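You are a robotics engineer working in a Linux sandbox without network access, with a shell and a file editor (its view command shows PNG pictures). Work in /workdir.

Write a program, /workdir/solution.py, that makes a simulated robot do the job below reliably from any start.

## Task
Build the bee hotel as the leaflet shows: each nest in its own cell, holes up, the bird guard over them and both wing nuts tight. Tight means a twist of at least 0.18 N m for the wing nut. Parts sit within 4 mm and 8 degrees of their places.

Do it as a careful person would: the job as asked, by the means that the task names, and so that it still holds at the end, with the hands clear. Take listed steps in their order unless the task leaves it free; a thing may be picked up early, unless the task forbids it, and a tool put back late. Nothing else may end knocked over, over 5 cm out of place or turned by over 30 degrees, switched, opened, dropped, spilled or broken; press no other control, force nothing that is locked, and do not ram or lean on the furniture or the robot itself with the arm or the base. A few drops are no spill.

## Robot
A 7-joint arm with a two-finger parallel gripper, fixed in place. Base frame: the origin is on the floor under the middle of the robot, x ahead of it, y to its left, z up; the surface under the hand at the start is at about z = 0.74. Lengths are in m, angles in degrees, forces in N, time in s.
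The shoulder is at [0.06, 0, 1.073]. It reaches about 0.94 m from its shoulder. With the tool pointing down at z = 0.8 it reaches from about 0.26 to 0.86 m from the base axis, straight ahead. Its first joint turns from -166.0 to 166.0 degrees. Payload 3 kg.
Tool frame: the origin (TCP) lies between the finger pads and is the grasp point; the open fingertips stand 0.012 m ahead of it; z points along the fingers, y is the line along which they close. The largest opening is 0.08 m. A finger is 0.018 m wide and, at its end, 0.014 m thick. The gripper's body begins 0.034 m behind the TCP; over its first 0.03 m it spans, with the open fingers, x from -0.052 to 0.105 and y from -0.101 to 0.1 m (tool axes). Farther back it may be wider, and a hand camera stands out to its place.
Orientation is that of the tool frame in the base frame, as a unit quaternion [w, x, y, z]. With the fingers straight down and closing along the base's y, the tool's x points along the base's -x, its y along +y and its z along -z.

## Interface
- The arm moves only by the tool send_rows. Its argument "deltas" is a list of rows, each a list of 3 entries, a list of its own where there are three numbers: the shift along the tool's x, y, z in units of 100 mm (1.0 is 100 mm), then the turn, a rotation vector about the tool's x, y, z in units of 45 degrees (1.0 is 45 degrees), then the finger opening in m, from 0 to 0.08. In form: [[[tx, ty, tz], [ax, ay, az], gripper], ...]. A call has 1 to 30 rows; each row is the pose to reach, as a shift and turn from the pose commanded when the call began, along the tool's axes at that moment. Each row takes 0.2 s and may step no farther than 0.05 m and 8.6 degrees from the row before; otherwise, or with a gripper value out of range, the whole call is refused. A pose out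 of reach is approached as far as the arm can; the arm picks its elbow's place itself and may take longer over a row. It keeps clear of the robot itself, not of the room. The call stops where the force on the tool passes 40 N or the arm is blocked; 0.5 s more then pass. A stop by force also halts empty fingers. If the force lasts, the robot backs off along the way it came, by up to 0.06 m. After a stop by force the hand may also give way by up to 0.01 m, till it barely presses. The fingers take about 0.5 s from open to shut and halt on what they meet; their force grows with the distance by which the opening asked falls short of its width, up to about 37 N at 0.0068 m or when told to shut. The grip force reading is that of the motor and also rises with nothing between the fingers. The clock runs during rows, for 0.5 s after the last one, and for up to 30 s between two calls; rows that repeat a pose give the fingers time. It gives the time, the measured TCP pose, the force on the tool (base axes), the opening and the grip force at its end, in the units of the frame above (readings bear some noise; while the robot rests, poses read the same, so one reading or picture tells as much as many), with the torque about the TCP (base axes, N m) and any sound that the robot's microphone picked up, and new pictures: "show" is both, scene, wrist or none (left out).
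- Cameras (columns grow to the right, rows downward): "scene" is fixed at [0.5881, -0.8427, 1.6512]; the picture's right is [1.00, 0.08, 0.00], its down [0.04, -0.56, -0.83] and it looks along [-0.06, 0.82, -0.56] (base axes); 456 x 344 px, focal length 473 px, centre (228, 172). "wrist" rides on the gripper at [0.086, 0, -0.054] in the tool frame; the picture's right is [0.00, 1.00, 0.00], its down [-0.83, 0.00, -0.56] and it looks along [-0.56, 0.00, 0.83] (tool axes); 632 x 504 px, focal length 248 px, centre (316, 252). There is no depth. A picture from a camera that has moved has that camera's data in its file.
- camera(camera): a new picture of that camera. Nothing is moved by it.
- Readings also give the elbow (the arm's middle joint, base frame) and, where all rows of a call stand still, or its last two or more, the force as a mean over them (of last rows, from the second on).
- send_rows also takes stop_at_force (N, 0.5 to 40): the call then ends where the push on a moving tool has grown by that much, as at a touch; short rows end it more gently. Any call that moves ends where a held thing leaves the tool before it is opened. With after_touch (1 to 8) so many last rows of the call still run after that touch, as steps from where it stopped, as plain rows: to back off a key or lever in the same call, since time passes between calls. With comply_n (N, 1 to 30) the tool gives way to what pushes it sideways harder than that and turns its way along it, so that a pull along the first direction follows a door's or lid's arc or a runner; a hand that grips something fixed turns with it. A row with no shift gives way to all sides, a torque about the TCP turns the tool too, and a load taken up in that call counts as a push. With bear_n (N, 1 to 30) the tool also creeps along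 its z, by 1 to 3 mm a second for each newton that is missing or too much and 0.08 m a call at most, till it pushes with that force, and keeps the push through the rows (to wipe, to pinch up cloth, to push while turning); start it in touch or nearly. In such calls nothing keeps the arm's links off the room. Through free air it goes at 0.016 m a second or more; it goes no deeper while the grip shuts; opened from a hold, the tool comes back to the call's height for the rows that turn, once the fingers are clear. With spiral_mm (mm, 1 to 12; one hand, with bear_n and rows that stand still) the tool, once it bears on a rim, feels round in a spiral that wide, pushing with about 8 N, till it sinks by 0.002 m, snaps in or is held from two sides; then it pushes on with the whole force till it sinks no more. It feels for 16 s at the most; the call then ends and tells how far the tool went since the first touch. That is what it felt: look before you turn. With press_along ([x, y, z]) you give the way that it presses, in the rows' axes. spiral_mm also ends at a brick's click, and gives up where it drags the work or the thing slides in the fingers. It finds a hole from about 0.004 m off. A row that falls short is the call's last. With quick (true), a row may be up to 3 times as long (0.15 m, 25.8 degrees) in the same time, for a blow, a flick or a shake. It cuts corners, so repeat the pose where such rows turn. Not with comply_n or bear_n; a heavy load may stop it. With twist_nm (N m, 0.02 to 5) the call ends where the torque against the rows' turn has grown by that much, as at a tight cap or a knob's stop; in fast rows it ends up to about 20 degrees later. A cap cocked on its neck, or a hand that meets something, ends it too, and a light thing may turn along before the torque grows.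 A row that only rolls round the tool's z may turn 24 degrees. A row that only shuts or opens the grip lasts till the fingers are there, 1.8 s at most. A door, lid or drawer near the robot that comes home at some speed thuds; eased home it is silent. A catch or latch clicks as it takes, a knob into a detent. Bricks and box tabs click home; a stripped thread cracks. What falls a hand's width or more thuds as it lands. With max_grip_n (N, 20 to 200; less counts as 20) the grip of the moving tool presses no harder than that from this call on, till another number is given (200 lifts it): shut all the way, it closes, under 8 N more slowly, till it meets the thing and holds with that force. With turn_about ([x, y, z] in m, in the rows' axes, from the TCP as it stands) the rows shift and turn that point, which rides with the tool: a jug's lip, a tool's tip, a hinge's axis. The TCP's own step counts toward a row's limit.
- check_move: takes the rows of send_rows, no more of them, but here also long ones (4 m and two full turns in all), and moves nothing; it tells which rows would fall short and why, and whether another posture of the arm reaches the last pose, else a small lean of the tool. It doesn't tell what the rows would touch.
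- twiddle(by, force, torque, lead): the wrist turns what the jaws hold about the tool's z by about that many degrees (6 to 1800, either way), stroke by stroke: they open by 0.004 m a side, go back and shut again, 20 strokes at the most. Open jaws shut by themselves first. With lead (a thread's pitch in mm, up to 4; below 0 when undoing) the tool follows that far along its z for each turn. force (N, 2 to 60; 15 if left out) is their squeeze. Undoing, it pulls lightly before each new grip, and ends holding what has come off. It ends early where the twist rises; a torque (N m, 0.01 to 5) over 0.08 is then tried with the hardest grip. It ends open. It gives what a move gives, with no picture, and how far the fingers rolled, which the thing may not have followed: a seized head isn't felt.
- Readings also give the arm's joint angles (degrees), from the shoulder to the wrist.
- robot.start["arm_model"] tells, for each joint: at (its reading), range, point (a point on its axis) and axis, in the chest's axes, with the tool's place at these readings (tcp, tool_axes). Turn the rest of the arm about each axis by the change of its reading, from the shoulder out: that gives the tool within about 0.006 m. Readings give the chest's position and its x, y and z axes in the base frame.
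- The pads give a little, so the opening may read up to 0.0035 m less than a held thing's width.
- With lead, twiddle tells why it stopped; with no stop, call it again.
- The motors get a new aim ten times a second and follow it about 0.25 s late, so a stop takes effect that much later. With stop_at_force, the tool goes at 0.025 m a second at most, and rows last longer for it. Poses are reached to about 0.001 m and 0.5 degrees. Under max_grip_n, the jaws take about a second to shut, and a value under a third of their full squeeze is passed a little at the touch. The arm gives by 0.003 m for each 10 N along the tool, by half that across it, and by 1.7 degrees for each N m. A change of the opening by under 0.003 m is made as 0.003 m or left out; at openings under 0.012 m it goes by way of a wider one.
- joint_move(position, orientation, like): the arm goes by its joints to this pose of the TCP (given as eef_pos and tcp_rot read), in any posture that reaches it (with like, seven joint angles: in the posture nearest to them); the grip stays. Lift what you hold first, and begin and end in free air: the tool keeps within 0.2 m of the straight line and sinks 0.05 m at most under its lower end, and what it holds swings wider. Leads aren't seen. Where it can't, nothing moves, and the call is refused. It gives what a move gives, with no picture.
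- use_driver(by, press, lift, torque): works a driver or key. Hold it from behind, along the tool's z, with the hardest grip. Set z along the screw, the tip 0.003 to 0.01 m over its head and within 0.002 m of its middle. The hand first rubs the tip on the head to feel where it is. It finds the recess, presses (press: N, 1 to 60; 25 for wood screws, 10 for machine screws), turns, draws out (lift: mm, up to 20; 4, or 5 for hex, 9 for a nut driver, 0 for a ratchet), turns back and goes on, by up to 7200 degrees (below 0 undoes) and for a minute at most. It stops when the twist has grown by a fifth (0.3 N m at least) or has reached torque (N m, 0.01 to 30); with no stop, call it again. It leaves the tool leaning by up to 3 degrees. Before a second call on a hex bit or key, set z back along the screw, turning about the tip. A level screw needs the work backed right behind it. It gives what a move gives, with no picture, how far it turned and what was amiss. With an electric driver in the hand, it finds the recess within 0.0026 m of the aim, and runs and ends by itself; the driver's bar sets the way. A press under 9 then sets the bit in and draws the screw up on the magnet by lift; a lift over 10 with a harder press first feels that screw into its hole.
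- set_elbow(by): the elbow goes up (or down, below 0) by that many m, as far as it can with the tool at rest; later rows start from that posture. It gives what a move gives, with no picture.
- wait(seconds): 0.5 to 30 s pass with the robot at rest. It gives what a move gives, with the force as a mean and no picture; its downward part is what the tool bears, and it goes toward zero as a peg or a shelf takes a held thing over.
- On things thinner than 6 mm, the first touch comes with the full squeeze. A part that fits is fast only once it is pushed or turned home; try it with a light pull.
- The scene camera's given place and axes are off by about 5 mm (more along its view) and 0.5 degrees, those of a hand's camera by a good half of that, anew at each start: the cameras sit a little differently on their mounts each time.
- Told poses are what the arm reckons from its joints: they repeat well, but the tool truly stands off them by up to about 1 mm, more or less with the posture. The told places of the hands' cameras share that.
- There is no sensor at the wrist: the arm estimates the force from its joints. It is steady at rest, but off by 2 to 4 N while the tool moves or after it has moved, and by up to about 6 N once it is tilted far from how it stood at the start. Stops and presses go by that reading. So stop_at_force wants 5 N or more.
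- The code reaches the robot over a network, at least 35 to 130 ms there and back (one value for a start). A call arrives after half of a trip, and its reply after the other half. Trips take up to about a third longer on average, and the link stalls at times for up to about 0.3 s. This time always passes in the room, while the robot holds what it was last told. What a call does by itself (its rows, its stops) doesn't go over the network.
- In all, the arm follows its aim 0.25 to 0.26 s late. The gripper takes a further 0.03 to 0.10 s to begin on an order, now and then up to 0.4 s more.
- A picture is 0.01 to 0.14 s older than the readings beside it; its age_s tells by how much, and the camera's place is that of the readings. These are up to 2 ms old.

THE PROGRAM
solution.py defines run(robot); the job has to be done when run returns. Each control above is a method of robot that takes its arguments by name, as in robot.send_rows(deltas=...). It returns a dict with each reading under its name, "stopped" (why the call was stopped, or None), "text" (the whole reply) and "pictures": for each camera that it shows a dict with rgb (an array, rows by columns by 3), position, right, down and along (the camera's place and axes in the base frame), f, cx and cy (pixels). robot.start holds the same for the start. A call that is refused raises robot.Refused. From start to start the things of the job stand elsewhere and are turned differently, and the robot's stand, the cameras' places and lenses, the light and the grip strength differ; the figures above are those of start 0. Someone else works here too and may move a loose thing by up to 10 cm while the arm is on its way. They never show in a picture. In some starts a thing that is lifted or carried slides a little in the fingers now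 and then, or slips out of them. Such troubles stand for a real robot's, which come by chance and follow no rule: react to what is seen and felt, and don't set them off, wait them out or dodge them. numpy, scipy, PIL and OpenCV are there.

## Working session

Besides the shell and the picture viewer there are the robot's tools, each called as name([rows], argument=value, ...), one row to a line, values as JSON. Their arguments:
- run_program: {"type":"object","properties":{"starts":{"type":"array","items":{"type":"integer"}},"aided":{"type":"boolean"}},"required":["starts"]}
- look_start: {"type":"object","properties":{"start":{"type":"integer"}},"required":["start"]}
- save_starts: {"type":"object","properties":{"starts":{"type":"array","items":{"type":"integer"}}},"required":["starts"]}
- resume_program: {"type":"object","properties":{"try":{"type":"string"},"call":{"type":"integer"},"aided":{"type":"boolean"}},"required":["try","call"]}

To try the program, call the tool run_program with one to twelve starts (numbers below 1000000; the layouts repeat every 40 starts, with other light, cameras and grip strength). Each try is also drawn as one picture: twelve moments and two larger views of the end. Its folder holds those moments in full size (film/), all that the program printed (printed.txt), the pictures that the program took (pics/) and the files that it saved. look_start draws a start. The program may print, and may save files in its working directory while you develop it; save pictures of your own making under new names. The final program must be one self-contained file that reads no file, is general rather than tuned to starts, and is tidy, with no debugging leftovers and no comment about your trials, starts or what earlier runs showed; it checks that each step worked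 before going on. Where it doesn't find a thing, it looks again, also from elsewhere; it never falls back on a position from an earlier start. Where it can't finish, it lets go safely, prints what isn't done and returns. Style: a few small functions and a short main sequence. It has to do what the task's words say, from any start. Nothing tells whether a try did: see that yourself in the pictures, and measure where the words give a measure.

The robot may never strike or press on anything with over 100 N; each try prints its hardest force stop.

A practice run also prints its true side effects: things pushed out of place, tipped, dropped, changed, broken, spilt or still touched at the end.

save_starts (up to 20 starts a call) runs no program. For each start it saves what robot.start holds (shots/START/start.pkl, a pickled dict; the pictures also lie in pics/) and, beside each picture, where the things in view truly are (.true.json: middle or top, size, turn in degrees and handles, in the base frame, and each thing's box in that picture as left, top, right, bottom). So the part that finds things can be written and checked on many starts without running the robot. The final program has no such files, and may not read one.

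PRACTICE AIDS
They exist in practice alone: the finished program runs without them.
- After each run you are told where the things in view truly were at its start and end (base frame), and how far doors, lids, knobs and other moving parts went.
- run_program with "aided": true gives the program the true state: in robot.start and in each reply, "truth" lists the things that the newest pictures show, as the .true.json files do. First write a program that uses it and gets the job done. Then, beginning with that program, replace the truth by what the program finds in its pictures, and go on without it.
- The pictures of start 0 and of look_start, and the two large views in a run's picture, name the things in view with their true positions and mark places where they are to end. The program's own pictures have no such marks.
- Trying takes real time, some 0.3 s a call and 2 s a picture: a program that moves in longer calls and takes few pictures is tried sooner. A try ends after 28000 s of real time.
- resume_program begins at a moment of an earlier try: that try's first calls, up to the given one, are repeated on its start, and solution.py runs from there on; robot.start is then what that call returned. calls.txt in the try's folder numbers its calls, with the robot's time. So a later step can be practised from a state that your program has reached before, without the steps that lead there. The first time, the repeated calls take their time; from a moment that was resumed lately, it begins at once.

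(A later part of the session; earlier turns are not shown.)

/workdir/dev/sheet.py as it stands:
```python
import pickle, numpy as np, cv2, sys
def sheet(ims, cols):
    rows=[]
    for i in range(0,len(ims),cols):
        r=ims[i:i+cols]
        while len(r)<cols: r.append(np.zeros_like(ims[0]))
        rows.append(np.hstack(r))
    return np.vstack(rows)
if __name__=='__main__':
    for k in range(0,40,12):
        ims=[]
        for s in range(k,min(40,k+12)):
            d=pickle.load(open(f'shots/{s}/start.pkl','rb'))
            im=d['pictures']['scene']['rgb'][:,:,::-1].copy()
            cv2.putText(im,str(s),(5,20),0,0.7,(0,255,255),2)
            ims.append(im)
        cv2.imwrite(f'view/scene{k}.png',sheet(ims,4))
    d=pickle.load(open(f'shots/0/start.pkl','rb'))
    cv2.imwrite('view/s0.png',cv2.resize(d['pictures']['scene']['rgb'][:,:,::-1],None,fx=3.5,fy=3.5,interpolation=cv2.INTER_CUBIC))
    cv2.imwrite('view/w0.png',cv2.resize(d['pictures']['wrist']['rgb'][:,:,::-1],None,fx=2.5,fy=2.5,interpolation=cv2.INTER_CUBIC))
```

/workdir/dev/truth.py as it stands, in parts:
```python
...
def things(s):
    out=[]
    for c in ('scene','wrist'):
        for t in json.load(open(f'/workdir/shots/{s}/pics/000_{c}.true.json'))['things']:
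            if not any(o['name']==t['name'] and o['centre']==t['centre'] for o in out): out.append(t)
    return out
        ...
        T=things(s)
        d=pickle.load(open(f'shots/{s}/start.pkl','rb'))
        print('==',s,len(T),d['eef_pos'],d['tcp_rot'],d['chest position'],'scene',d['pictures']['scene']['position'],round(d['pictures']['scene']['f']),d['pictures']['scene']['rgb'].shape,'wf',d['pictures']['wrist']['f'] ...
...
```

```bash
cd /workdir; cat > dev/lib0.py <<'EOF'
import numpy as np, cv2, pickle, json
from scipy.spatial.transform import Rotation as Rot
def quat2R(q): return Rot.from_quat([q[1],q[2],q[3],q[0]]).as_matrix()
def R2quat(R):
    q=Rot.from_matrix(R).as_quat(); return [float(q[3]),float(q[0]),float(q[1]),float(q[2])]
def Rz(a): return Rot.from_euler('z',a,degrees=True).as_matrix()
DOWN=np.diag([-1.,1,-1])
CAM_T=np.array([0.086,0,-0.054])
CAM_R=np.array([[0,1,0],[-0.8266,0,-0.5629],[-0.5629,0,0.8266]]).T
class Arm:
    def __init__(s,robot):
        s.r=robot; s.take(robot.start); s.grip=min(0.08,robot.start['opening']); s.n=0
    def take(s,o):
        s.o=o; s.p=np.array(o['eef_pos']); s.R=quat2R(o['tcp_rot']); return o
    def move(s,p,R=None,grip=None,step=0.045,rstep=8.0,hold=0,**kw):
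        if R is None: R=s.R
        if grip is not None: s.grip=grip
        for _ in range(6):
            d=s.R.T@(np.array(p)-s.p); rv=Rot.from_matrix(s.R.T@R).as_rotvec(degrees=True)
            n=max(1,int(np.ceil(max(np.linalg.norm(d)/step,np.linalg.norm(rv)/rstep))))
            m=min(n,30-hold)
            rows=[[list(d*10*(i+1)/n),list(rv/45*(i+1)/n),s.grip] for i in range(m)]
            rows+=[rows[-1]]*hold
            o=s.take(s.r.send_rows(deltas=rows,**kw))
            if m==n or o['stopped']: break
        if o['stopped']: print('STOPPED',o['stopped'])
        return o
    def jm(s,p,R,**kw):
        return s.take(s.r.joint_move(position=[float(x) for x in p],orientation=R2quat(R),**kw))
    def pic(s,name=None,cam='wrist'):
        o=s.r.camera(camera=cam)
        c=o['pictures'][cam]
        if name: pickle.dump(dict(c=c,p=s.p,R=s.R,truth=o.get('truth'),opening=s.o['opening']),open(name+'.pkl','wb'))
        return c
def cam_pose(eye,target,up):
    a=np.array(target,float)-eye; a/=np.linalg.norm(a)
    r=np.cross(a,up); r/=np.linalg.norm(r); d=np.cross(a,r)
    R=np.stack([r,d,a],1)@CAM_R.T
    return eye-R@CAM_T,R
def ray(c,u,v): return c['along']+c['right']*(u-c['cx'])/c['f']+c['down']*(v-c['cy'])/c['f']
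def on_z(c,u,v,z):
    d=ray(c,u,v); return c['position']+d*(z-c['position'][2])/d[2]
EOF
cat > /tmp/a.py <<'EOF'
import sys; sys.path.insert(0,'dev')
from lib0 import *
d=pickle.load(open('shots/0/start.pkl','rb')); c=d['pictures']['scene']
a=on_z(c,760/3.5,455/3.5,.74); b=on_z(c,1022/3.5,630/3.5,.74); print(a,b,np.linalg.norm(a-b))
u=(b-a)/np.linalg.norm(b-a)
for P,(x,y) in ((a,(870,198)),(b,(1162,335))):
    r=ray(c,x/3.5,y/3.5); t=(P-c['position'])@u/(r@u); q=c['position']+t*r; print(q,np.linalg.norm(q-P))
for x,y in((198,447),(690,281),(1596,735),(1596,845),(1190,1204),(1050,1204)): print(on_z(c,x/3.5,y/3.5,.74))
EOF
python3 /tmp/a.py
```

```text
[0.41874698 0.78553961 0.74      ] [0.70162556 0.46373057 0.74      ] 0.4284639433500979
[0.5321783  0.88524872 1.00675   ] 0.30653569397143954
[0.81141428 0.56023773 1.00647639] 0.3039356159220124
[-0.2202712   0.75461508  0.74      ]
[0.27585815 1.26488229 0.74      ]
[1.19780919 0.34194903 0.74      ]
[1.15258947 0.19692379 0.74      ]
[ 0.78672406 -0.16780498  0.74      ]
[ 0.69762211 -0.17472222  0.74      ]
```

```bash
cd /workdir; cat dev/lib0.py > solution.py; cat >> solution.py <<'EOF'
def run(robot):
    A=Arm(robot)
    a=np.array([0.4187,0.7855,0.74]); b=np.array([0.7016,0.4637,0.74]); t=np.array([0.5322,0.8852,1.0067])
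    u=(b-a); v=t-a; n=np.cross(u,v); n/=np.linalg.norm(n)
    print(n)
    A.move(A.p+[0,0,0.08])
    k=0
    for vv,us in((0.75,(0.125,0.375,0.625,0.875)),(0.47,(0.875,0.625,0.375,0.125)),(0.2,(0.25,0.75))):
        for uu in us:
            tg=a+u*uu+v*vv
            nn=n
            if vv<0.3:
                nn=n+np.array([0,0,0.6]); nn/=np.linalg.norm(nn)
            eye=tg+nn*0.125
            p,R=cam_pose(eye,tg+v*0.05,np.array([0,0,-1.]))
            o=A.move(p,R,stop_at_force=None) if False else A.move(p,R)
            print(k,np.round(p,3),o['text'])
            A.pic(f'leaf{k}'); k+=1
    A.move(A.p+[-0.05,-0.05,0.1])
EOF
```

```text
(no output)
```

run_program(starts=[0], aided=true)

```text
start 0: the program ran to its end; ended at 20 s after 22 calls; force stops 1, the hardest at 58 N; side effects: none; picture: runs/004_start0/film.png
truly, at the start (base frame, m): bee hotel case middle [0.423, 0.431, 0.814], turned -78.0 degrees; long divider middle [0.577, 0.189, 0.79], turned -35.0 degrees; short divider middle [0.519, 0.154, 0.79], turned -35.0 degrees; spacer middle [0.723, 0.294, 0.759], turned -92.0 degrees; short divider middle [0.486, 0.106, 0.79], turned -35.0 degrees; spacer middle [0.586, 0.306, 0.759], turned 119.0 degrees; pale nest block middle [0.155, 0.542, 0.785], turned 5.0 degrees; reed bundle middle [-0.007, 0.553, 0.785], turned -10.0 degrees; red nest block middle [0.082, 0.587, 0.785], turned -126.0 degrees; grey nest block middle [0.193, 0.63, 0.785], turned -100.0 degrees; brown nest block middle [0.319, 0.679, 0.785], turned 106.0 degrees; reed bundle middle [0.064, 0.754, 0.785], turned -168.0 degrees; nest log middle [0.255, 0.311, 0.785], turned 97.0 degrees; bird guard middle [0.804, 0.307, 0.748], turned -73.0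 degrees; wing nut middle [0.647, 0.065, 0.772], turned -35.0 degrees; wing nut middle [0.614, 0.018, 0.772], turned -35.0 degrees
truly, at the end (base frame, m): bee hotel case middle [0.423, 0.431, 0.814], turned -78.0 degrees; long divider middle [0.577, 0.189, 0.79], turned -35.0 degrees; short divider middle [0.519, 0.154, 0.79], turned -35.0 degrees; spacer middle [0.723, 0.294, 0.759], turned -92.0 degrees; short divider middle [0.486, 0.106, 0.79], turned -35.0 degrees; spacer middle [0.586, 0.306, 0.759], turned 119.0 degrees; pale nest block middle [0.155, 0.542, 0.785], turned 5.0 degrees; reed bundle middle [-0.007, 0.553, 0.785], turned -10.0 degrees; red nest block middle [0.082, 0.587, 0.785], turned -126.0 degrees; grey nest block middle [0.193, 0.63, 0.785], turned -100.0 degrees; brown nest block middle [0.319, 0.679, 0.785], turned 106.0 degrees; reed bundle middle [0.064, 0.754, 0.785], turned -168.0 degrees; nest log middle [0.255, 0.311, 0.785], turned 97.0 degrees; bird guard middle [0.804, 0.307, 0.748], turned -73.0 degrees; wing nut middle [0.647, 0.065, 0.772], turned -35.0 degrees; wing nut middle [0.614, 0.018, 0.772], turned -35.0 degrees
.1, -10.6, 24.6, 13.4]
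elbow: [0.2711, 0.2179, 1.1939]
joints allow a turn about the tool's z of: [130.0, -240.0]
chest position: [-0.0001, 0.0, 1.0729]
chest axes: [[1.0, 0.0001, 0.0], [-0.0001, 1.0, 0.0], [0.0, 0.0, 1.0]]
6 [0.573 0.707 0.929] time_s: 13.2
eef_pos: [0.5716, 0.708, 0.9285]
tcp_rot: [0.268, -0.338, 0.897, 0.101]
ft_force: [0.1, -2.5, 1.0]
wrist_torque: [0.1, -0.02, -0.11]
opening: 0.0801
grasp_force: 0.0
joint angles: [55.6, 58.4, -1.6, 60.2, -12.7, 29.5, 23.1]
elbow: [0.238, 0.2559, 1.168]
joints allow a turn about the tool's z of: [110.0, -250.0]
chest position: [-0.0001, 0.0, 1.0729]
chest axes: [[1.0, 0.0002, 0.0], [-0.0002, 1.0, 0.0], [0.0, 0.0, 1.0]]
7 [0.502 0.787 0.929] time_s: 14.8
eef_pos: [0.501, 0.7854, 0.9295]
tcp_rot: [0.268, -0.337, 0.897, 0.1]
ft_force: [-0.3, -0.4, 1.4]
wrist_torque: [0.01, 0.03, -0.37]
opening: 0.0801
grasp_force: 0.0
joint angles: [63.3, 76.4, -3.9, 26.8, -11.3, 46.4, 27.8]
elbow: [0.212, 0.2891, 1.067]
joints allow a turn about the tool's z of: [0.0, 0.0]
chest position: [-0.0001, 0.0, 1.0729]
chest axes: [[1.0, 0.0001, 0.0], [-0.0001, 1.0, 0.0], [0.0, 0.0, 1.0]]
8 [0.525 0.736 0.855] time_s: 16.4
eef_pos: [0.5007, 0.7857, 0.9286]
tcp_rot: [0.268, -0.337, 0.897, 0.1]
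ft_force: [0.7, -1.5, 1.5]
wrist_torque: [0.07, 0.01, -0.2]
opening: 0.0801
grasp_force: 0.0
joint angles: [63.3, 75.8, -3.6, 28.0, -11.9, 45.7, 28.1]
elbow: [0.2111, 0.2889, 1.0711]
out of reach, approached as far as the arm can: row 1 (row 1: the arm is stretched; short by 0.03 m and 7.0 degrees)
joints allow a turn about the tool's z of: [90.0, -240.0]
chest position: [-0.0001, 0.0, 1.0729]
chest axes: [[1.0, 0.0, 0.0], [0.0, 1.0, 0.0], [0.0, 0.0, 1.0]]
STOPPED stopped in row 6: the force on the tool passed its limit at 58 N (the readings are from after the stop); the commanded pose is now the measured one
9 [0.666 0.575 0.855] time_s: 18.3
eef_pos: [0.5885, 0.6737, 0.8897]
tcp_rot: [0.178, -0.347, 0.918, 0.065]
ft_force: [0.5, -1.2, 1.5]
wrist_torque: [-0.08, 0.14, -0.13]
opening: 0.0801
grasp_force: 0.1
joint angles: [48.5, 62.7, 7.3, 53.7, -14.9, 43.1, 18.2]
elbow: [0.263, 0.245, 1.145]
joints allow a turn about the tool's z of: [110.0, -240.0]
chest position: [-0.0001, 0.0, 1.0729]
chest axes: [[1.0, -0.0001, 0.0], [0.0001, 1.0, 0.0], [0.0, 0.0, 1.0]]
stops so far: 1, the hardest at 58 N
stopped in row 6: the force on the tool passed its limit at 58 N (the readings are from after the stop); the commanded pose is now the measured one
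```

```bash
cd /workdir; ls runs/004_start0 runs/004_start0/*/ | head -70; cat runs/004_start0/calls.txt | cut -c1-200 | head; cat > dev/show.py <<'EOF'
import sys,pickle,cv2,numpy as np
sys.path.insert(0,'/workdir/dev')
from sheet import sheet
def load(f): return pickle.load(open(f,'rb'))
EOF
python3 - <<'EOF'
import sys; sys.path.insert(0,'dev')
from show import *
ims=[cv2.resize(load(f'runs/004_start0/leaf{k}.pkl')['c']['rgb'][::-1,::-1,::-1][90:440,110:520],None,fx=2,fy=2,interpolation=cv2.INTER_CUBIC) for k in range(10)]
cv2.imwrite('view/a.png',sheet(ims[:4],2)); cv2.imwrite('view/b.png',sheet(ims[4:8][::-1],2))
EOF
```

```text
runs/004_start0:
calls.txt
film
film.png
leaf0.pkl
leaf1.pkl
leaf2.pkl
leaf3.pkl
leaf4.pkl
leaf5.pkl
leaf6.pkl
leaf7.pkl
leaf8.pkl
leaf9.pkl
pics
printed.txt
solution.py

runs/004_start0/film/:
00_0s.png
01_0s.png
02_5s.png
03_5s.png
04_5s.png
05_12s.png
06_12s.png
07_18s.png
08_18s.png
09_18s.png
10_20s.png
11_20s.png

runs/004_start0/pics/:
000_scene.json
000_scene.png
000_wrist.json
000_wrist.png
003_wrist.json
003_wrist.png
006_wrist.json
006_wrist.png
008_wrist.json
008_wrist.png
010_wrist.json
010_wrist.png
012_wrist.json
012_wrist.png
015_wrist.json
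015_wrist.png
017_wrist.json
017_wrist.png
019_wrist.json
019_wrist.png
021_wrist.json
021_wrist.png
024_wrist.json
024_wrist.png
1 1.0 s send_rows
2 4.0 s send_rows
3 4.0 s camera
4 5.2 s send_rows
5 5.3 s camera
6 7.0 s send_rows
7 7.1 s camera
8 8.3 s send_rows
9 8.4 s camera
10 9.6 s send_rows
```

View /workdir/view/a.png

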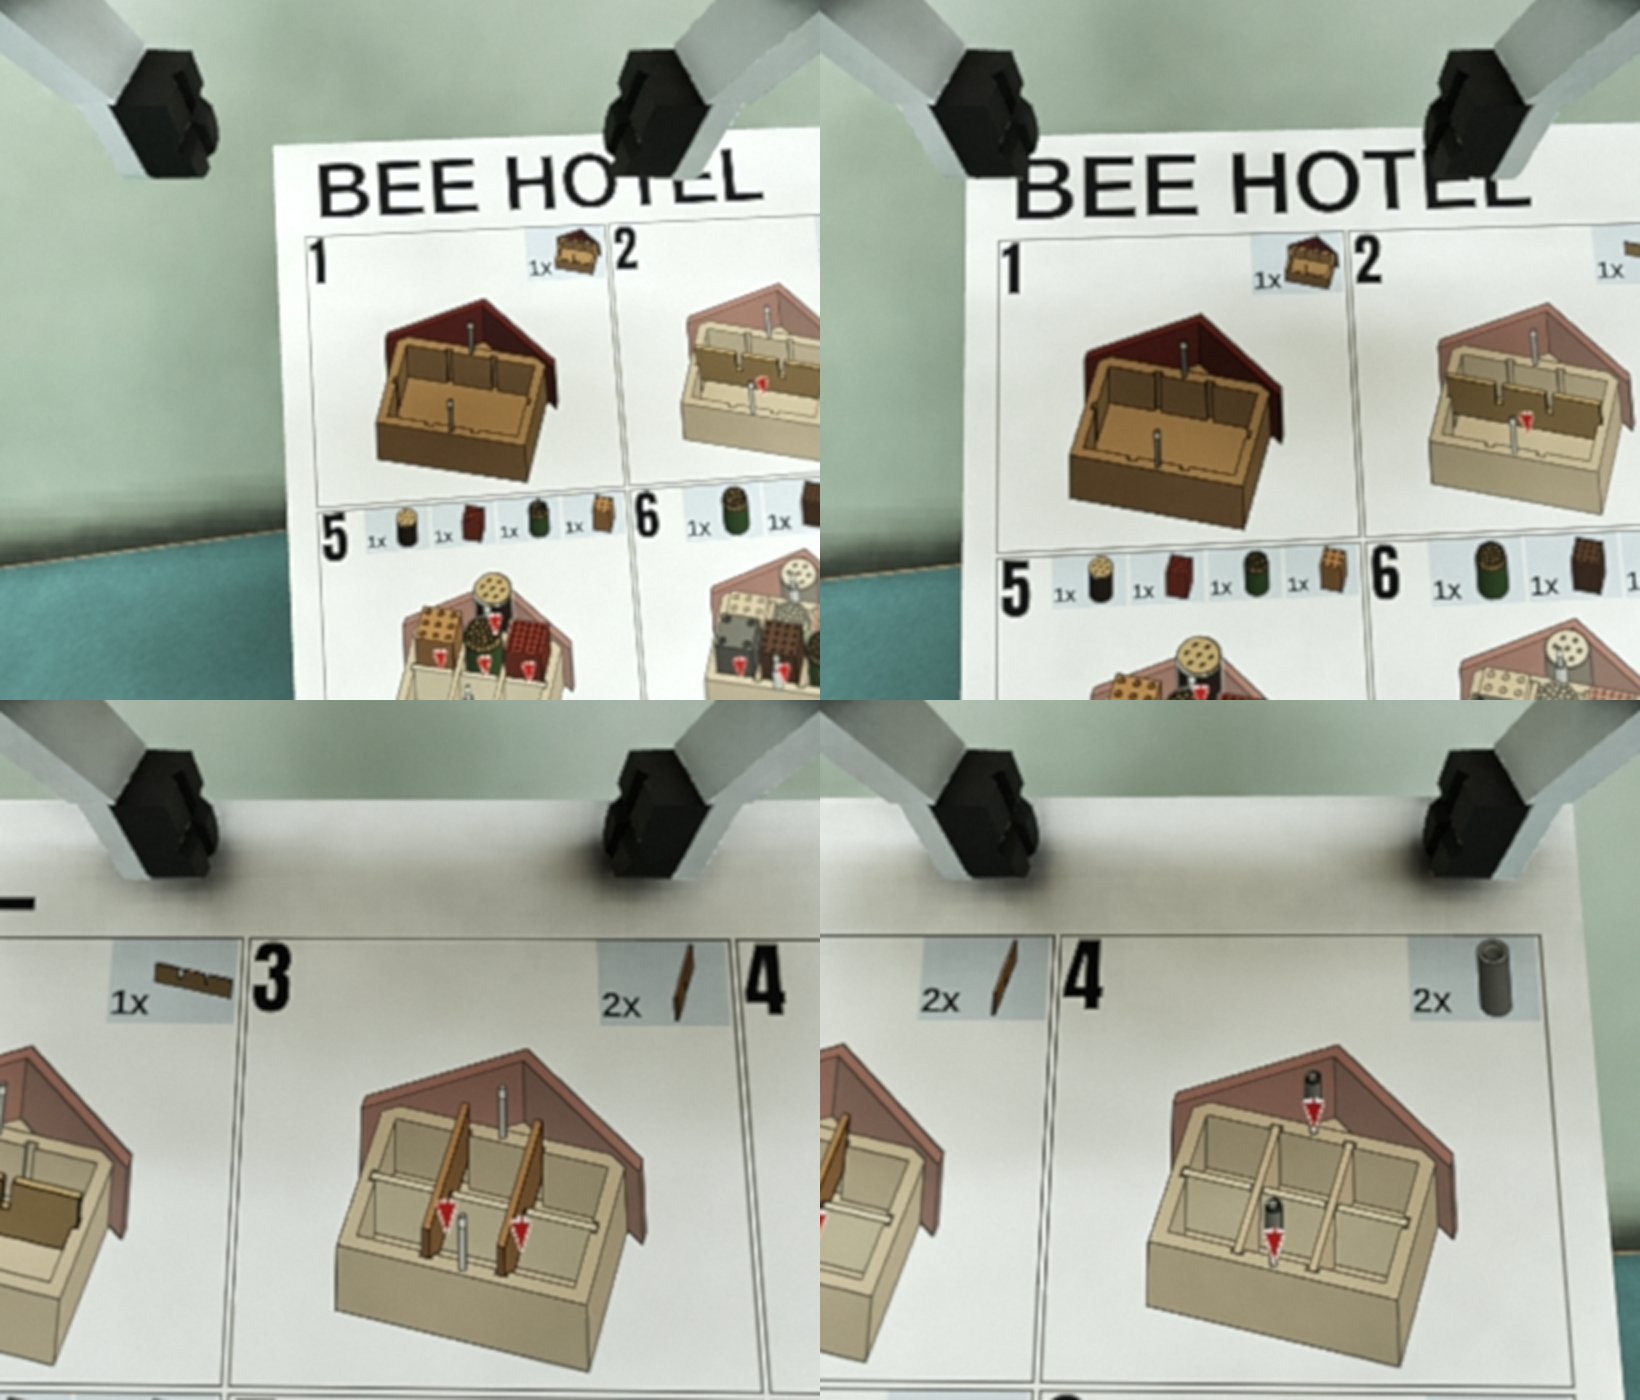

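View /workdir/view/b.png

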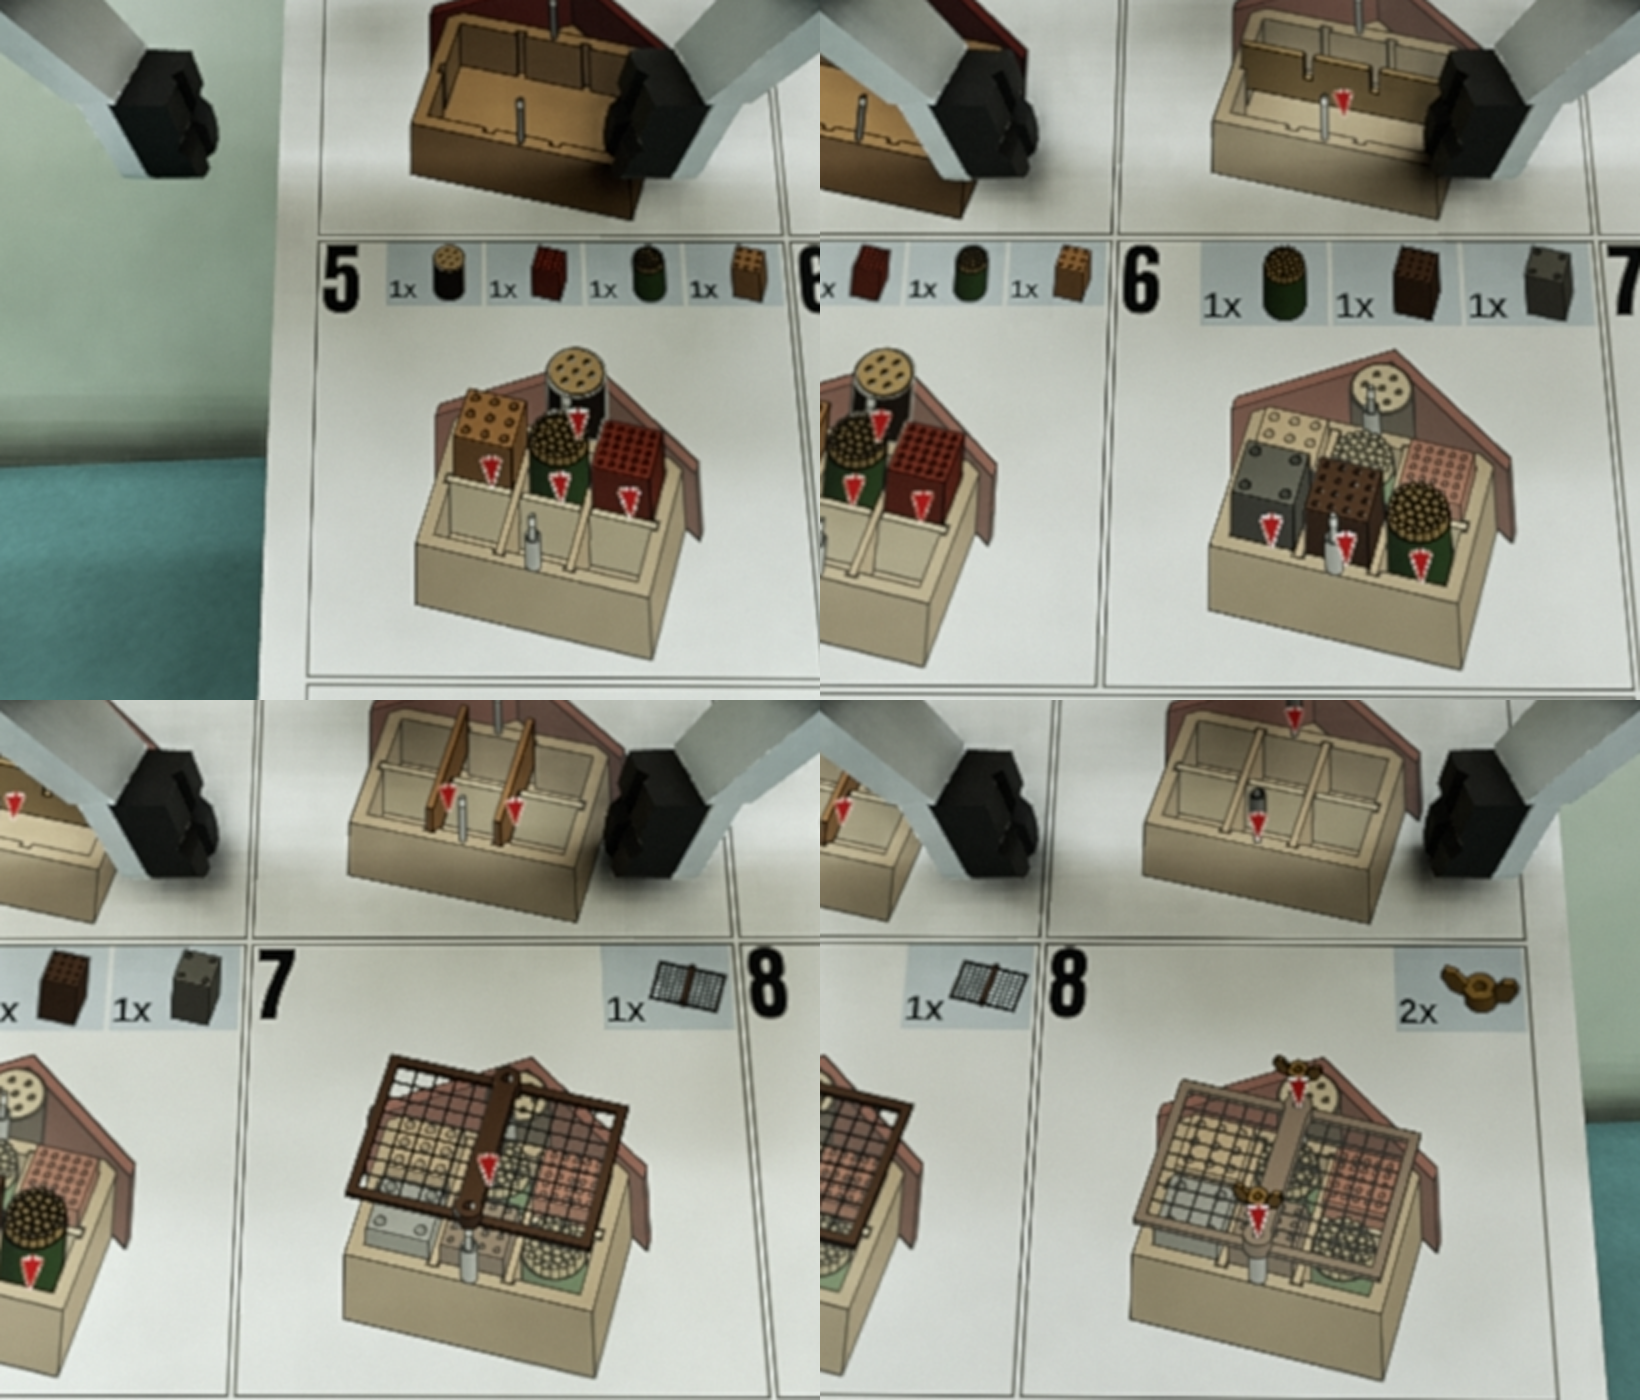

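```bash
cd /workdir; cat > /tmp/a.py <<'EOF'
import sys; sys.path.insert(0,'dev')
from lib0 import *; from sheet import sheet; from truth import things
from scipy.optimize import minimize
def proj(c,P):
    d=np.asarray(P)-c['position']; z=d@c['along']
    return np.stack([c['cx']+c['f']*(d@c['right'])/z,c['cy']+c['f']*(d@c['down'])/z],-1)
ims=[]
for s in range(40):
    d=pickle.load(open(f'shots/{s}/start.pkl','rb')); c=d['pictures']['scene']
    T=things(s); L=[t for t in T if t['name']=='long divider'][0]
    g=c['rgb'].astype(np.float32).min(2)
    def corners(x,y,a):
        u=np.array([np.cos(a),np.sin(a),0]); n=np.array([-u[1],u[0],0]); v=0.5*n+np.array([0,0,0.866])
        return np.array([x,y,0.742]),u,v
    U,V=np.meshgrid(np.linspace(-1,1,15),np.linspace(0,1,11)); 
    eb=np.linspace(0,1,20)
    ins=np.concatenate([np.stack([-0.205+0*eb,eb*0.297],1),np.stack([0.205+0*eb,eb*0.297],1),np.stack([(eb-.5)*0.42,0.006+0*eb],1),np.stack([(eb-.5)*0.42,0.294+0*eb],1)])
    out=np.concatenate([np.stack([-0.222+0*eb,eb*0.297],1),np.stack([0.222+0*eb,eb*0.297],1),np.stack([(eb-.5)*0.42,-0.008+0*eb],1),np.stack([(eb-.5)*0.42,0.312+0*eb],1)])
    from scipy.ndimage import map_coordinates,gaussian_filter
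    gs=gaussian_filter(g,1.0)
    def sc(q):
        o,u,v=corners(*q)
        f=lambda W:map_coordinates(gs,proj(c,o+W[:,:1]*u+W[:,1:]*v)[:,::-1].T,order=1,mode='nearest')
        return -np.mean(f(ins)-f(out))
    a0=np.radians(L['yaw']); best=[]
    R=Rz(L['yaw'])
    for dx in np.arange(-0.5,-0.05,0.02):
        for dy in np.arange(0.2,0.5,0.02):
            for da in(-0.2,-0.1,0,0.1,0.2):
                p=np.array(L['centre'])+R@[dx,dy,0]; q=(p[0],p[1],a0+da); best.append((sc(q),q))
    best.sort(key=lambda t:t[0]); r=min((minimize(sc,b[1],method='Nelder-Mead') for b in best[:5]),key=lambda r:r.fun)
    o,u,v=corners(*r.x); print(s,np.round(r.x[:2],3),round(np.degrees(r.x[2])),L['yaw'],np.round(R.T@(o-L['centre']),3),round(r.fun))
    U,V=np.meshgrid(np.linspace(-0.21,0.21,360),np.linspace(0.2,0,170))
    uv=proj(c,o+U[...,None]*u+V[...,None]*v).astype(np.float32)
    im=cv2.remap(c['rgb'][:,:,::-1].copy(),uv[...,0],uv[...,1],cv2.INTER_CUBIC); cv2.putText(im,str(s),(2,165),0,0.6,(255,0,0),2); ims.append(im)
cv2.imwrite('view/a.png',sheet(ims,5))
EOF
python3 /tmp/a.py
```

```text
0 [0.555 0.627] -49 -35.0 [-0.269  0.346 -0.048] -107
1 [0.538 0.701] -47 -43.0 [-0.247  0.297 -0.048] -105
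2 [0.531 0.557] -43 -44.0 [-0.334  0.28  -0.048] -98
3 [0.603 0.658] -44 -46.0 [-0.302  0.272 -0.048] -120
4 [0.843 0.204] -94 -90.0 [-0.364  0.246 -0.048] -110
5 [0.553 0.634] -53 -48.0 [-0.285  0.232 -0.048] -94
6 [0.484 0.591] -51 -45.0 [-0.288  0.27  -0.048] -102
7 [0.493 0.605] -44 -45.0 [-0.339  0.23  -0.048] -106
8 [0.677 0.47 ] -52 -44.0 [-0.163  0.288 -0.048] -120
9 [0.484 0.652] -51 -45.0 [-0.329  0.257 -0.048] -104
10 [0.713 0.602] -39 -45.0 [-0.181  0.283 -0.048] -107
11 [ 0.777 -0.005] -94 -92.0 [-0.261  0.284 -0.048] -114
12 [0.546 0.547] -43 -51.0 [-0.32   0.248 -0.048] -99
13 [0.547 0.689] -49 -40.0 [-0.199  0.3   -0.048] -123
14 [0.773 0.065] -87 -88.0 [-0.308  0.292 -0.048] -116
15 [0.656 0.459] -42 -46.0 [-0.207  0.227 -0.048] -116
16 [0.58  0.668] -42 -40.0 [-0.294  0.315 -0.048] -99
17 [0.655 0.461] -46 -49.0 [-0.215  0.225 -0.048] -94
18 [0.615 0.638] -46 -39.0 [-0.247  0.323 -0.048] -92
19 [0.538 0.553] -46 -42.0 [-0.217  0.293 -0.048] -93
20 [0.711 0.194] -90 -85.0 [-0.273  0.212 -0.048] -97
21 [ 0.762 -0.069] -83 -89.0 [-0.184  0.282 -0.048] -113
22 [ 0.617 -0.497] -136 -137.0 [-0.202  0.245 -0.048] -111
23 [0.526 0.75 ] -44 -46.0 [-0.32   0.243 -0.048] -107
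24 [0.806 0.048] -91 -93.0 [-0.223  0.289 -0.048] -116
25 [0.559 0.605] -40 -45.0 [-0.331  0.268 -0.048] -108
26 [ 0.734 -0.009] -86 -93.0 [-0.198  0.24  -0.048] -124
27 [0.497 0.676] -39 -38.0 [-0.274  0.328 -0.048] -111
28 [0.492 0.678] -45 -49.0 [-0.276  0.204 -0.048] -86
29 [0.739 0.097] -87 -91.0 [-0.329  0.304 -0.048] -91
30 [0.73  0.369] -46 -39.0 [-0.217  0.245 -0.048] -105
31 [0.656 0.579] -44 -47.0 [-0.205  0.268 -0.048] -104
32 [0.64  0.563] -46 -42.0 [-0.239  0.313 -0.048] -113
33 [0.488 0.66 ] -40 -45.0 [-0.273  0.276 -0.048] -103
34 [0.592 0.499] -46 -45.0 [-0.275  0.285 -0.048] -113
35 [0.55  0.645] -46 -43.0 [-0.246  0.267 -0.048] -108
36 [0.539 0.614] -42 -45.0 [-0.302  0.28  -0.048] -107
37 [0.529 0.571] -44 -46.0 [-0.34   0.28  -0.048] -98
38 [0.619 0.632] -49 -45.0 [-0.228  0.285 -0.048] -98
39 [0.504 0.605] -45 -44.0 [-0.263  0.31  -0.048] -118
```

View /workdir/view/a.png

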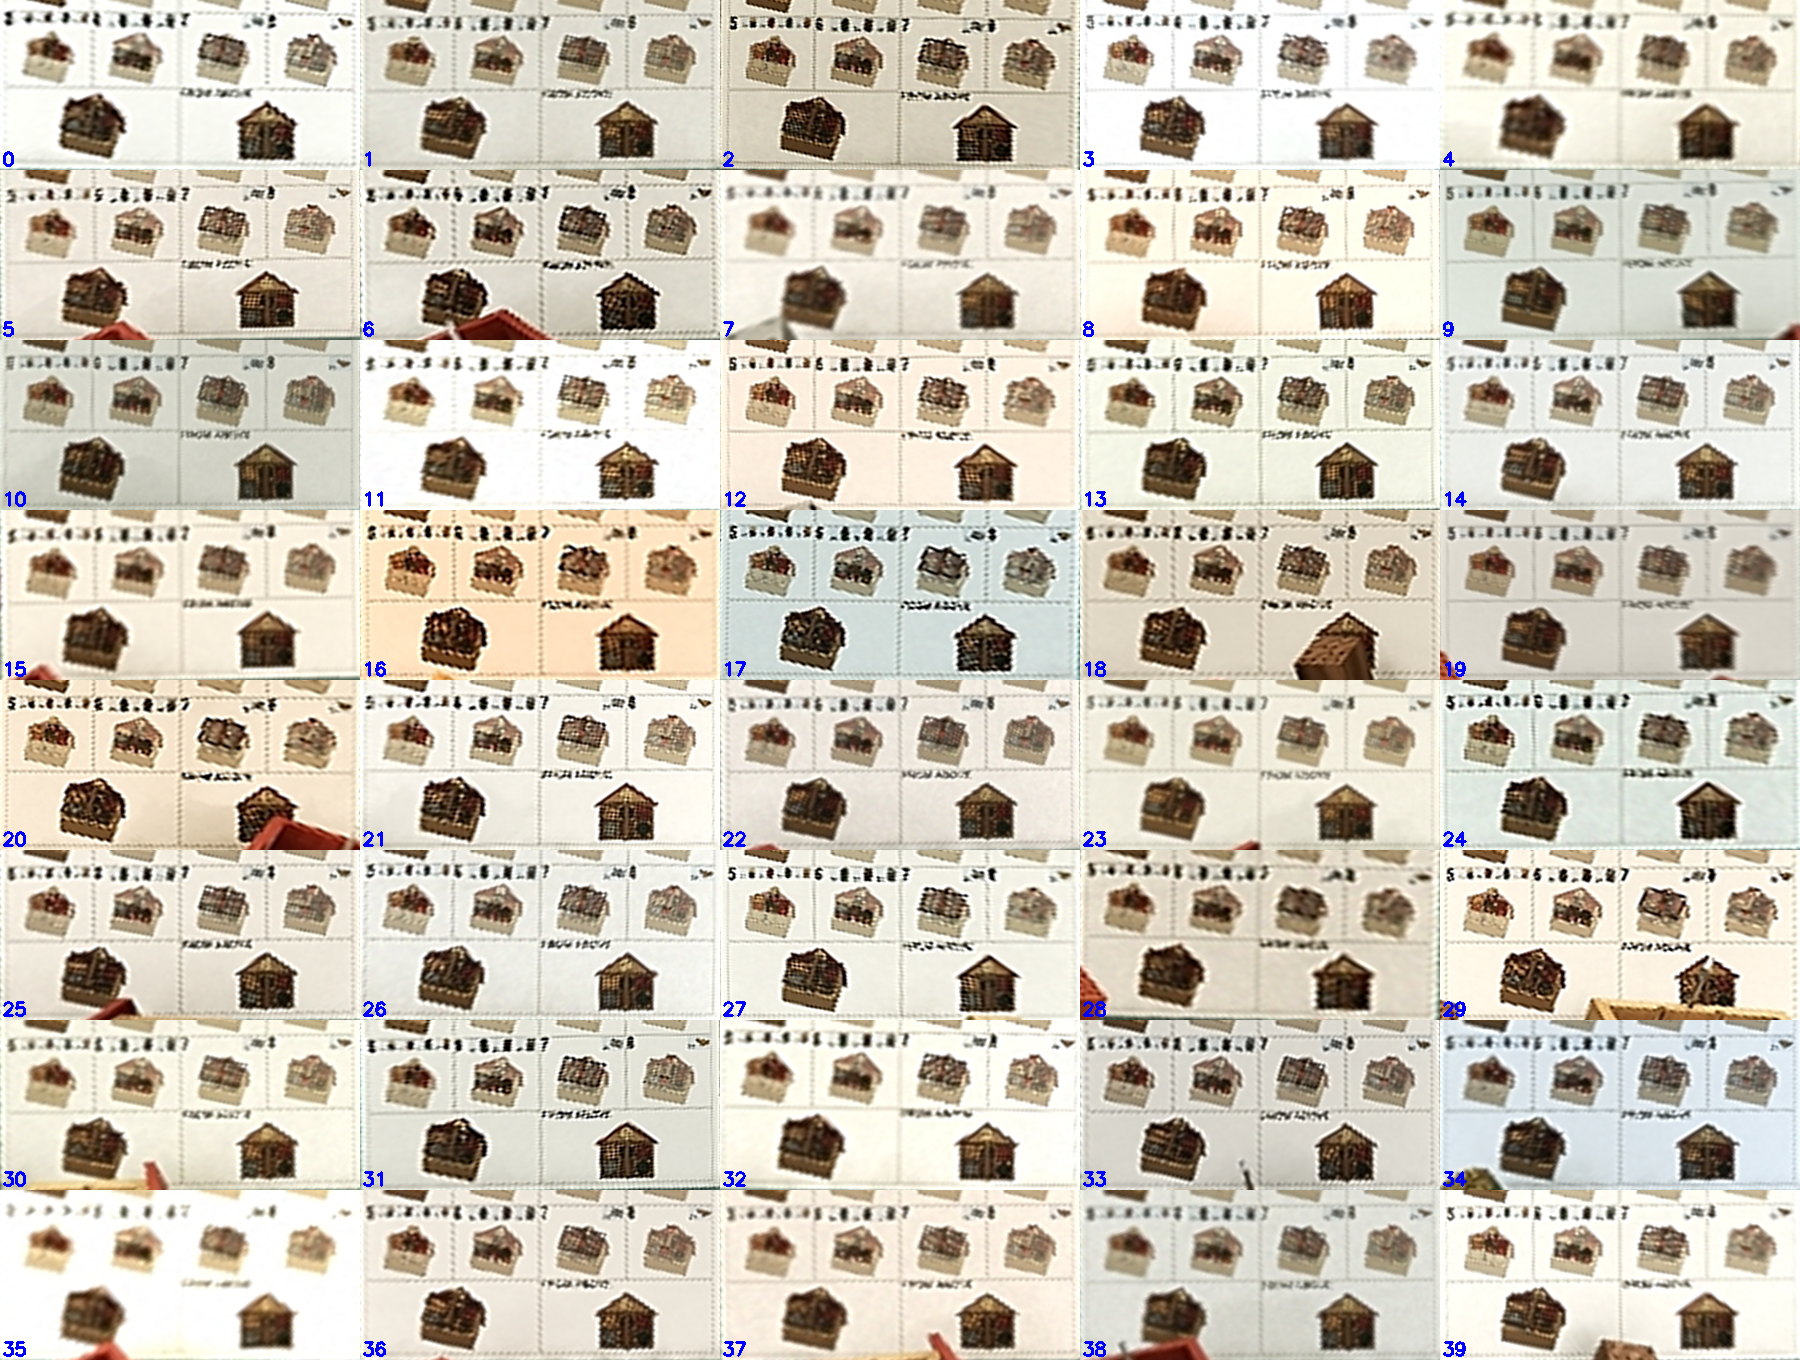

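```bash
cd /workdir; cat > /tmp/a.py <<'EOF'
import sys; sys.path.insert(0,'dev')
from lib0 import *; from truth import things
for s in range(40):
    T=things(s); g=lambda n:[t for t in T if t['name']==n]
    L=g('long divider')[0]; G=g('bird guard')[0]; C=g('bee hotel case')[0]
    loc=lambda A,t:np.round((Rz(A['yaw']).T@(np.array(t['centre'])-A['centre']))[:2]*1000).astype(int).tolist()
    out=f"{s}: G r={np.hypot(*G['centre'][:2]):.2f} z={G['centre'][2]} C r={np.hypot(*C['centre'][:2]):.2f} nestmax={max(np.hypot(*t['centre'][:2]) for t in T if t['size'][2]==0.09):.2f} nestmin={min(np.hypot(*t['centre'][:2]) for t in T if t['size'][2]==0.09):.2f}"
    for t in g('spacer'):
        l,gg,c=loc(L,t),loc(G,t),loc(C,t)
        out+=f" | z={t['centre'][2]} t{t['tilt']} r={np.hypot(*t['centre'][:2]):.2f}"+(f" L{l}" if np.hypot(l[0]-50,l[1]+60)<220 else '')+(f" G{gg}" if np.hypot(*gg)<150 else '')+(f" C{c}" if np.hypot(*c)<180 else '')
    print(out)
    if s<4: print([loc(L,t) for t in g('short divider')+g('wing nut')])
EOF
python3 /tmp/a.py
```

```text
0: G r=0.86 z=0.748 C r=0.60 nestmax=0.76 nestmin=0.40 | z=0.759 t0 r=0.78 G[-11, -81] | z=0.759 t0 r=0.66 L[-60, 101]
[[-27, -62], [-27, -120], [128, -61], [128, -119]]
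1: G r=0.83 z=0.748 C r=0.64 nestmax=0.90 nestmin=0.44 | z=0.759 t0 r=0.50 C[-146, -9] | z=0.774 t0 r=0.51 L[-36, -92]
[[-28, -62], [-28, -120], [127, -62], [128, -120]]
2: G r=0.85 z=0.748 C r=0.61 nestmax=0.69 nestmin=0.42 | z=0.759 t0 r=0.69 | z=0.774 t0 r=0.67 L[142, -20]
[[-28, -62], [-28, -120], [128, -62], [128, -120]]
3: G r=0.81 z=0.748 C r=0.70 nestmax=0.89 nestmin=0.51 | z=0.759 t0 r=0.82 G[-105, 79] | z=0.759 t0 r=0.54 C[75, -149]
[[-28, -62], [-28, -121], [128, -61], [128, -119]]
4: G r=0.82 z=0.748 C r=0.67 nestmax=0.94 nestmin=0.64 | z=0.759 t0 r=0.49 L[46, -154] | z=0.759 t0 r=0.52 L[145, -178]
5: G r=0.76 z=0.748 C r=0.71 nestmax=0.80 nestmin=0.49 | z=0.759 t0 r=0.83 G[-38, 82] | z=0.759 t0 r=0.74 G[-131, 10] C[155, 38]
6: G r=0.66 z=0.748 C r=0.62 nestmax=0.80 nestmin=0.42 | z=0.759 t0 r=0.72 G[-86, 78] | z=0.759 t0 r=0.42
7: G r=0.77 z=0.748 C r=0.60 nestmax=0.80 nestmin=0.45 | z=0.762 t0 r=0.81 G[51, 11] | z=0.759 t0 r=0.72 L[163, 38]
8: G r=0.74 z=0.748 C r=0.63 nestmax=0.79 nestmin=0.43 | z=0.762 t0 r=0.69 G[-76, -10] | z=0.764 t0 r=0.67 L[-37, 80] G[-50, -60]
9: G r=0.76 z=0.748 C r=0.64 nestmax=0.73 nestmin=0.44 | z=0.774 t0 r=0.51 L[6, -86]
10: G r=0.83 z=0.748 C r=0.76 nestmax=0.86 nestmin=0.56 | z=0.759 t0 r=0.56 | z=0.759 t0 r=0.72 L[-70, 43] G[-64, -102]
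11: G r=0.66 z=0.748 C r=0.51 nestmax=0.82 nestmin=0.47 | z=0.762 t0 r=0.62 L[-78, 107] G[-43, -29] | z=0.762 t0 r=0.68 G[-78, 43]
12: G r=0.69 z=0.748 C r=0.44 nestmax=0.72 nestmin=0.50 | z=0.75 t90 r=0.64 G[-79, -28] | z=0.759 t0 r=0.51 L[-107, -24]
13: G r=0.77 z=0.748 C r=0.70 nestmax=0.85 nestmin=0.55 | z=0.774 t0 r=0.59 L[29, -31] | z=0.759 t0 r=0.47
14: G r=0.71 z=0.748 C r=0.44 nestmax=0.74 nestmin=0.53 | z=0.762 t0 r=0.77 G[38, 49] | z=0.762 t0 r=0.71 L[80, 131] G[75, -39]
15: G r=0.75 z=0.748 C r=0.65 nestmax=0.89 nestmin=0.42 | z=0.759 t0 r=0.78 L[105, 80] G[128, -40] | z=0.774 t0 r=0.60 L[39, -91]
16: G r=0.87 z=0.748 C r=0.69 nestmax=0.82 nestmin=0.47 | z=0.759 t0 r=0.45 | z=0.746 t90 r=0.48 L[-29, -181]
17: G r=0.75 z=0.748 C r=0.53 nestmax=0.79 nestmin=0.50 | z=0.759 t0 r=0.44 L[-119, -172] | z=0.762 t0 r=0.71 L[-58, 99] G[-35, -23]
18: G r=0.88 z=0.748 C r=0.65 nestmax=0.82 nestmin=0.46 | z=0.759 t0 r=0.69 L[223, -144] | z=0.759 t0 r=0.70 L[-36, 76]
19: G r=0.71 z=0.748 C r=0.60 nestmax=0.80 nestmin=0.42 | z=0.746 t90 r=0.60 L[-6, 74] G[-121, -28] | z=0.759 t0 r=0.53 L[191, -170]
20: G r=0.75 z=0.748 C r=0.58 nestmax=0.82 nestmin=0.42 | z=0.759 t0 r=0.51 L[198, -137] | z=0.759 t0 r=0.62 L[170, 27]
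21: G r=0.67 z=0.748 C r=0.57 nestmax=0.82 nestmin=0.38 | z=0.759 t0 r=0.68 L[161, 53] | z=0.759 t0 r=0.36 L[-135, -149]
22: G r=0.68 z=0.748 C r=0.61 nestmax=0.86 nestmin=0.45 | z=0.762 t0 r=0.68 L[41, 127] G[-38, 1] | z=0.759 t0 r=0.43 L[-133, -109]
23: G r=0.79 z=0.748 C r=0.72 nestmax=0.82 nestmin=0.51 | z=0.75 t90 r=0.78 G[-59, -4] | z=0.774 t0 r=0.63 L[-41, -33]
24: G r=0.68 z=0.748 C r=0.59 nestmax=0.81 nestmin=0.38 | z=0.759 t0 r=0.56 L[199, -62] | z=0.759 t0 r=0.38
25: G r=0.78 z=0.748 C r=0.67 nestmax=0.81 nestmin=0.49 | z=0.759 t0 r=0.45 | z=0.762 t0 r=0.80 L[64, 159] G[59, -11]
26: G r=0.64 z=0.748 C r=0.50 nestmax=0.89 nestmin=0.36 | z=0.759 t0 r=0.39 L[-124, -108] | z=0.762 t0 r=0.61 L[38, 80] G[52, -44]
27: G r=0.71 z=0.748 C r=0.54 nestmax=0.77 nestmin=0.57 | z=0.762 t0 r=0.70 G[-45, 3] | z=0.746 t90 r=0.74 L[112, 139] G[127, -5]
28: G r=0.84 z=0.748 C r=0.66 nestmax=0.90 nestmin=0.47 | z=0.759 t0 r=0.58 L[254, -141] | z=0.759 t0 r=0.68 L[-47, 70]
29: G r=0.68 z=0.748 C r=0.58 nestmax=0.81 nestmin=0.33 | z=0.759 t0 r=0.38 L[-149, -56] | z=0.759 t0 r=0.59 L[147, 32]
30: G r=0.87 z=0.748 C r=0.69 nestmax=0.80 nestmin=0.49 | z=0.759 t0 r=0.84 L[76, 62] G[-40, 74] | z=0.759 t0 r=0.82 L[195, -171]
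31: G r=0.79 z=0.748 C r=0.69 nestmax=0.81 nestmin=0.46 | z=0.759 t0 r=0.77 L[164, 55] | z=0.746 t90 r=0.75 G[-129, 28] C[71, -130]
32: G r=0.79 z=0.748 C r=0.62 nestmax=0.85 nestmin=0.47 | z=0.759 t0 r=0.43 | z=0.759 t0 r=0.84 G[-115, -5]
33: G r=0.80 z=0.748 C r=0.64 nestmax=0.80 nestmin=0.48 | z=0.774 t0 r=0.46 L[-39, -90] | z=0.762 t0 r=0.77 G[26, -16]
34: G r=0.74 z=0.748 C r=0.54 nestmax=0.73 nestmin=0.37 | z=0.759 t0 r=0.66 C[164, 59] | z=0.762 t0 r=0.69 L[-37, 128] G[-60, -34]
35: G r=0.88 z=0.748 C r=0.72 nestmax=0.86 nestmin=0.50 | z=0.759 t0 r=0.67 L[230, -77] | z=0.759 t0 r=0.66 L[-29, 60]
36: G r=0.74 z=0.748 C r=0.63 nestmax=0.77 nestmin=0.42 | z=0.759 t0 r=0.61 C[163, -43] | z=0.774 t0 r=0.65 L[115, -3]
37: G r=0.71 z=0.748 C r=0.61 nestmax=0.77 nestmin=0.42 | z=0.762 t0 r=0.68 G[-73, -15] | z=0.75 t90 r=0.65 L[-54, 109] G[-62, -48]
38: G r=0.78 z=0.748 C r=0.71 nestmax=0.85 nestmin=0.51 | z=0.762 t0 r=0.82 G[16, 40] | z=0.759 t0 r=0.73 L[-62, 112] G[-106, -11]
39: G r=0.70 z=0.748 C r=0.57 nestmax=0.74 nestmin=0.39 | z=0.75 t90 r=0.70 G[-32, 6] | z=0.774 t0 r=0.56 L[116, -17]
```

```bash
cd /workdir; cat >> dev/lib0.py <<'EOF'
def tool(yaw,tilt=0):
    return Rz(yaw)@DOWN@Rot.from_euler('y',tilt,degrees=True).as_matrix()
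def aim(target,R,dist,row=190,col=316):
    d=R@CAM_R@np.array([(col-316)/247.7,(row-252)/247.7,1]); d/=np.linalg.norm(d)
    return np.array(target)-d*dist-R@CAM_T
def proj(c,P):
    d=np.asarray(P)-c['position']; z=d@c['along']
    return np.stack([c['cx']+c['f']*(d@c['right'])/z,c['cy']+c['f']*(d@c['down'])/z],-1)
EOF
cat dev/lib0.py > solution.py; cat >> solution.py <<'EOF'
def run(robot):
    A=Arm(robot)
    def see(name,t,yaw,tilt,dist,grip=None):
        R=tool(yaw,tilt); p=aim(t,R,dist)
        if p[2]<0.95:
            A.move([A.p[0],A.p[1],max(A.p[2],0.96)])
            A.move([p[0],p[1],0.96],R)
        o=A.move(p,R,grip=grip,hold=2)
        print(name,np.round(p,3),np.round(A.p-p,4),o['joint angles'],o['ft_force'],o['wrist_torque'], 'out of reach' in o['text'])
        A.pic(name)
    C=[0.423,0.431,0.82]
    for k,(y,t,d) in enumerate([(12,20,0.19),(12,-10,0.24),(102,20,0.19),(102,-10,0.24),(192,20,0.19),(192,-5,0.24),(-60,20,0.19),(-60,-10,0.24),(45,20,0.33)]):
        see(f'case{k}',C,y,t,d)
    N=[0.15,0.58,0.83]
    for k,(y,t,d) in enumerate([(60,20,0.19),(150,10,0.19)]):
        see(f'nest{k}',N,y,t,d)
    see('reed',[-0.007,0.553,0.83],90,10,0.13)
    see('log',[0.255,0.311,0.83],90,10,0.13)
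    K=[0.55,0.13,0.79]
    for k,(y,t,d) in enumerate([(55,20,0.22),(55,-15,0.24),(145,20,0.22),(-35,20,0.22)]):
        see(f'rack{k}',K,y,t,d)
    W=[0.63,0.042,0.772]
    for k,(y,t,d) in enumerate([(145,20,0.13),(145,-10,0.14),(55,-15,0.14)]):
        see(f'nut{k}',W,y,t,d)
    G=[0.804,0.307,0.75]
    for k,(y,t,d) in enumerate([(17,10,0.18),(17,-15,0.2),(107,0,0.18)]):
        see(f'guard{k}',G,y,t,d)
    S=[0.586,0.306,0.77]
    see('spacer0',S,107,15,0.2)
    for g in (0.05,0.02,0.006,0.0):
        see(f'fing{int(g*1000)}',[0.6,-0.1,0.74],17,0,0.3,grip=g)
EOF
```

```text
(no output)
```

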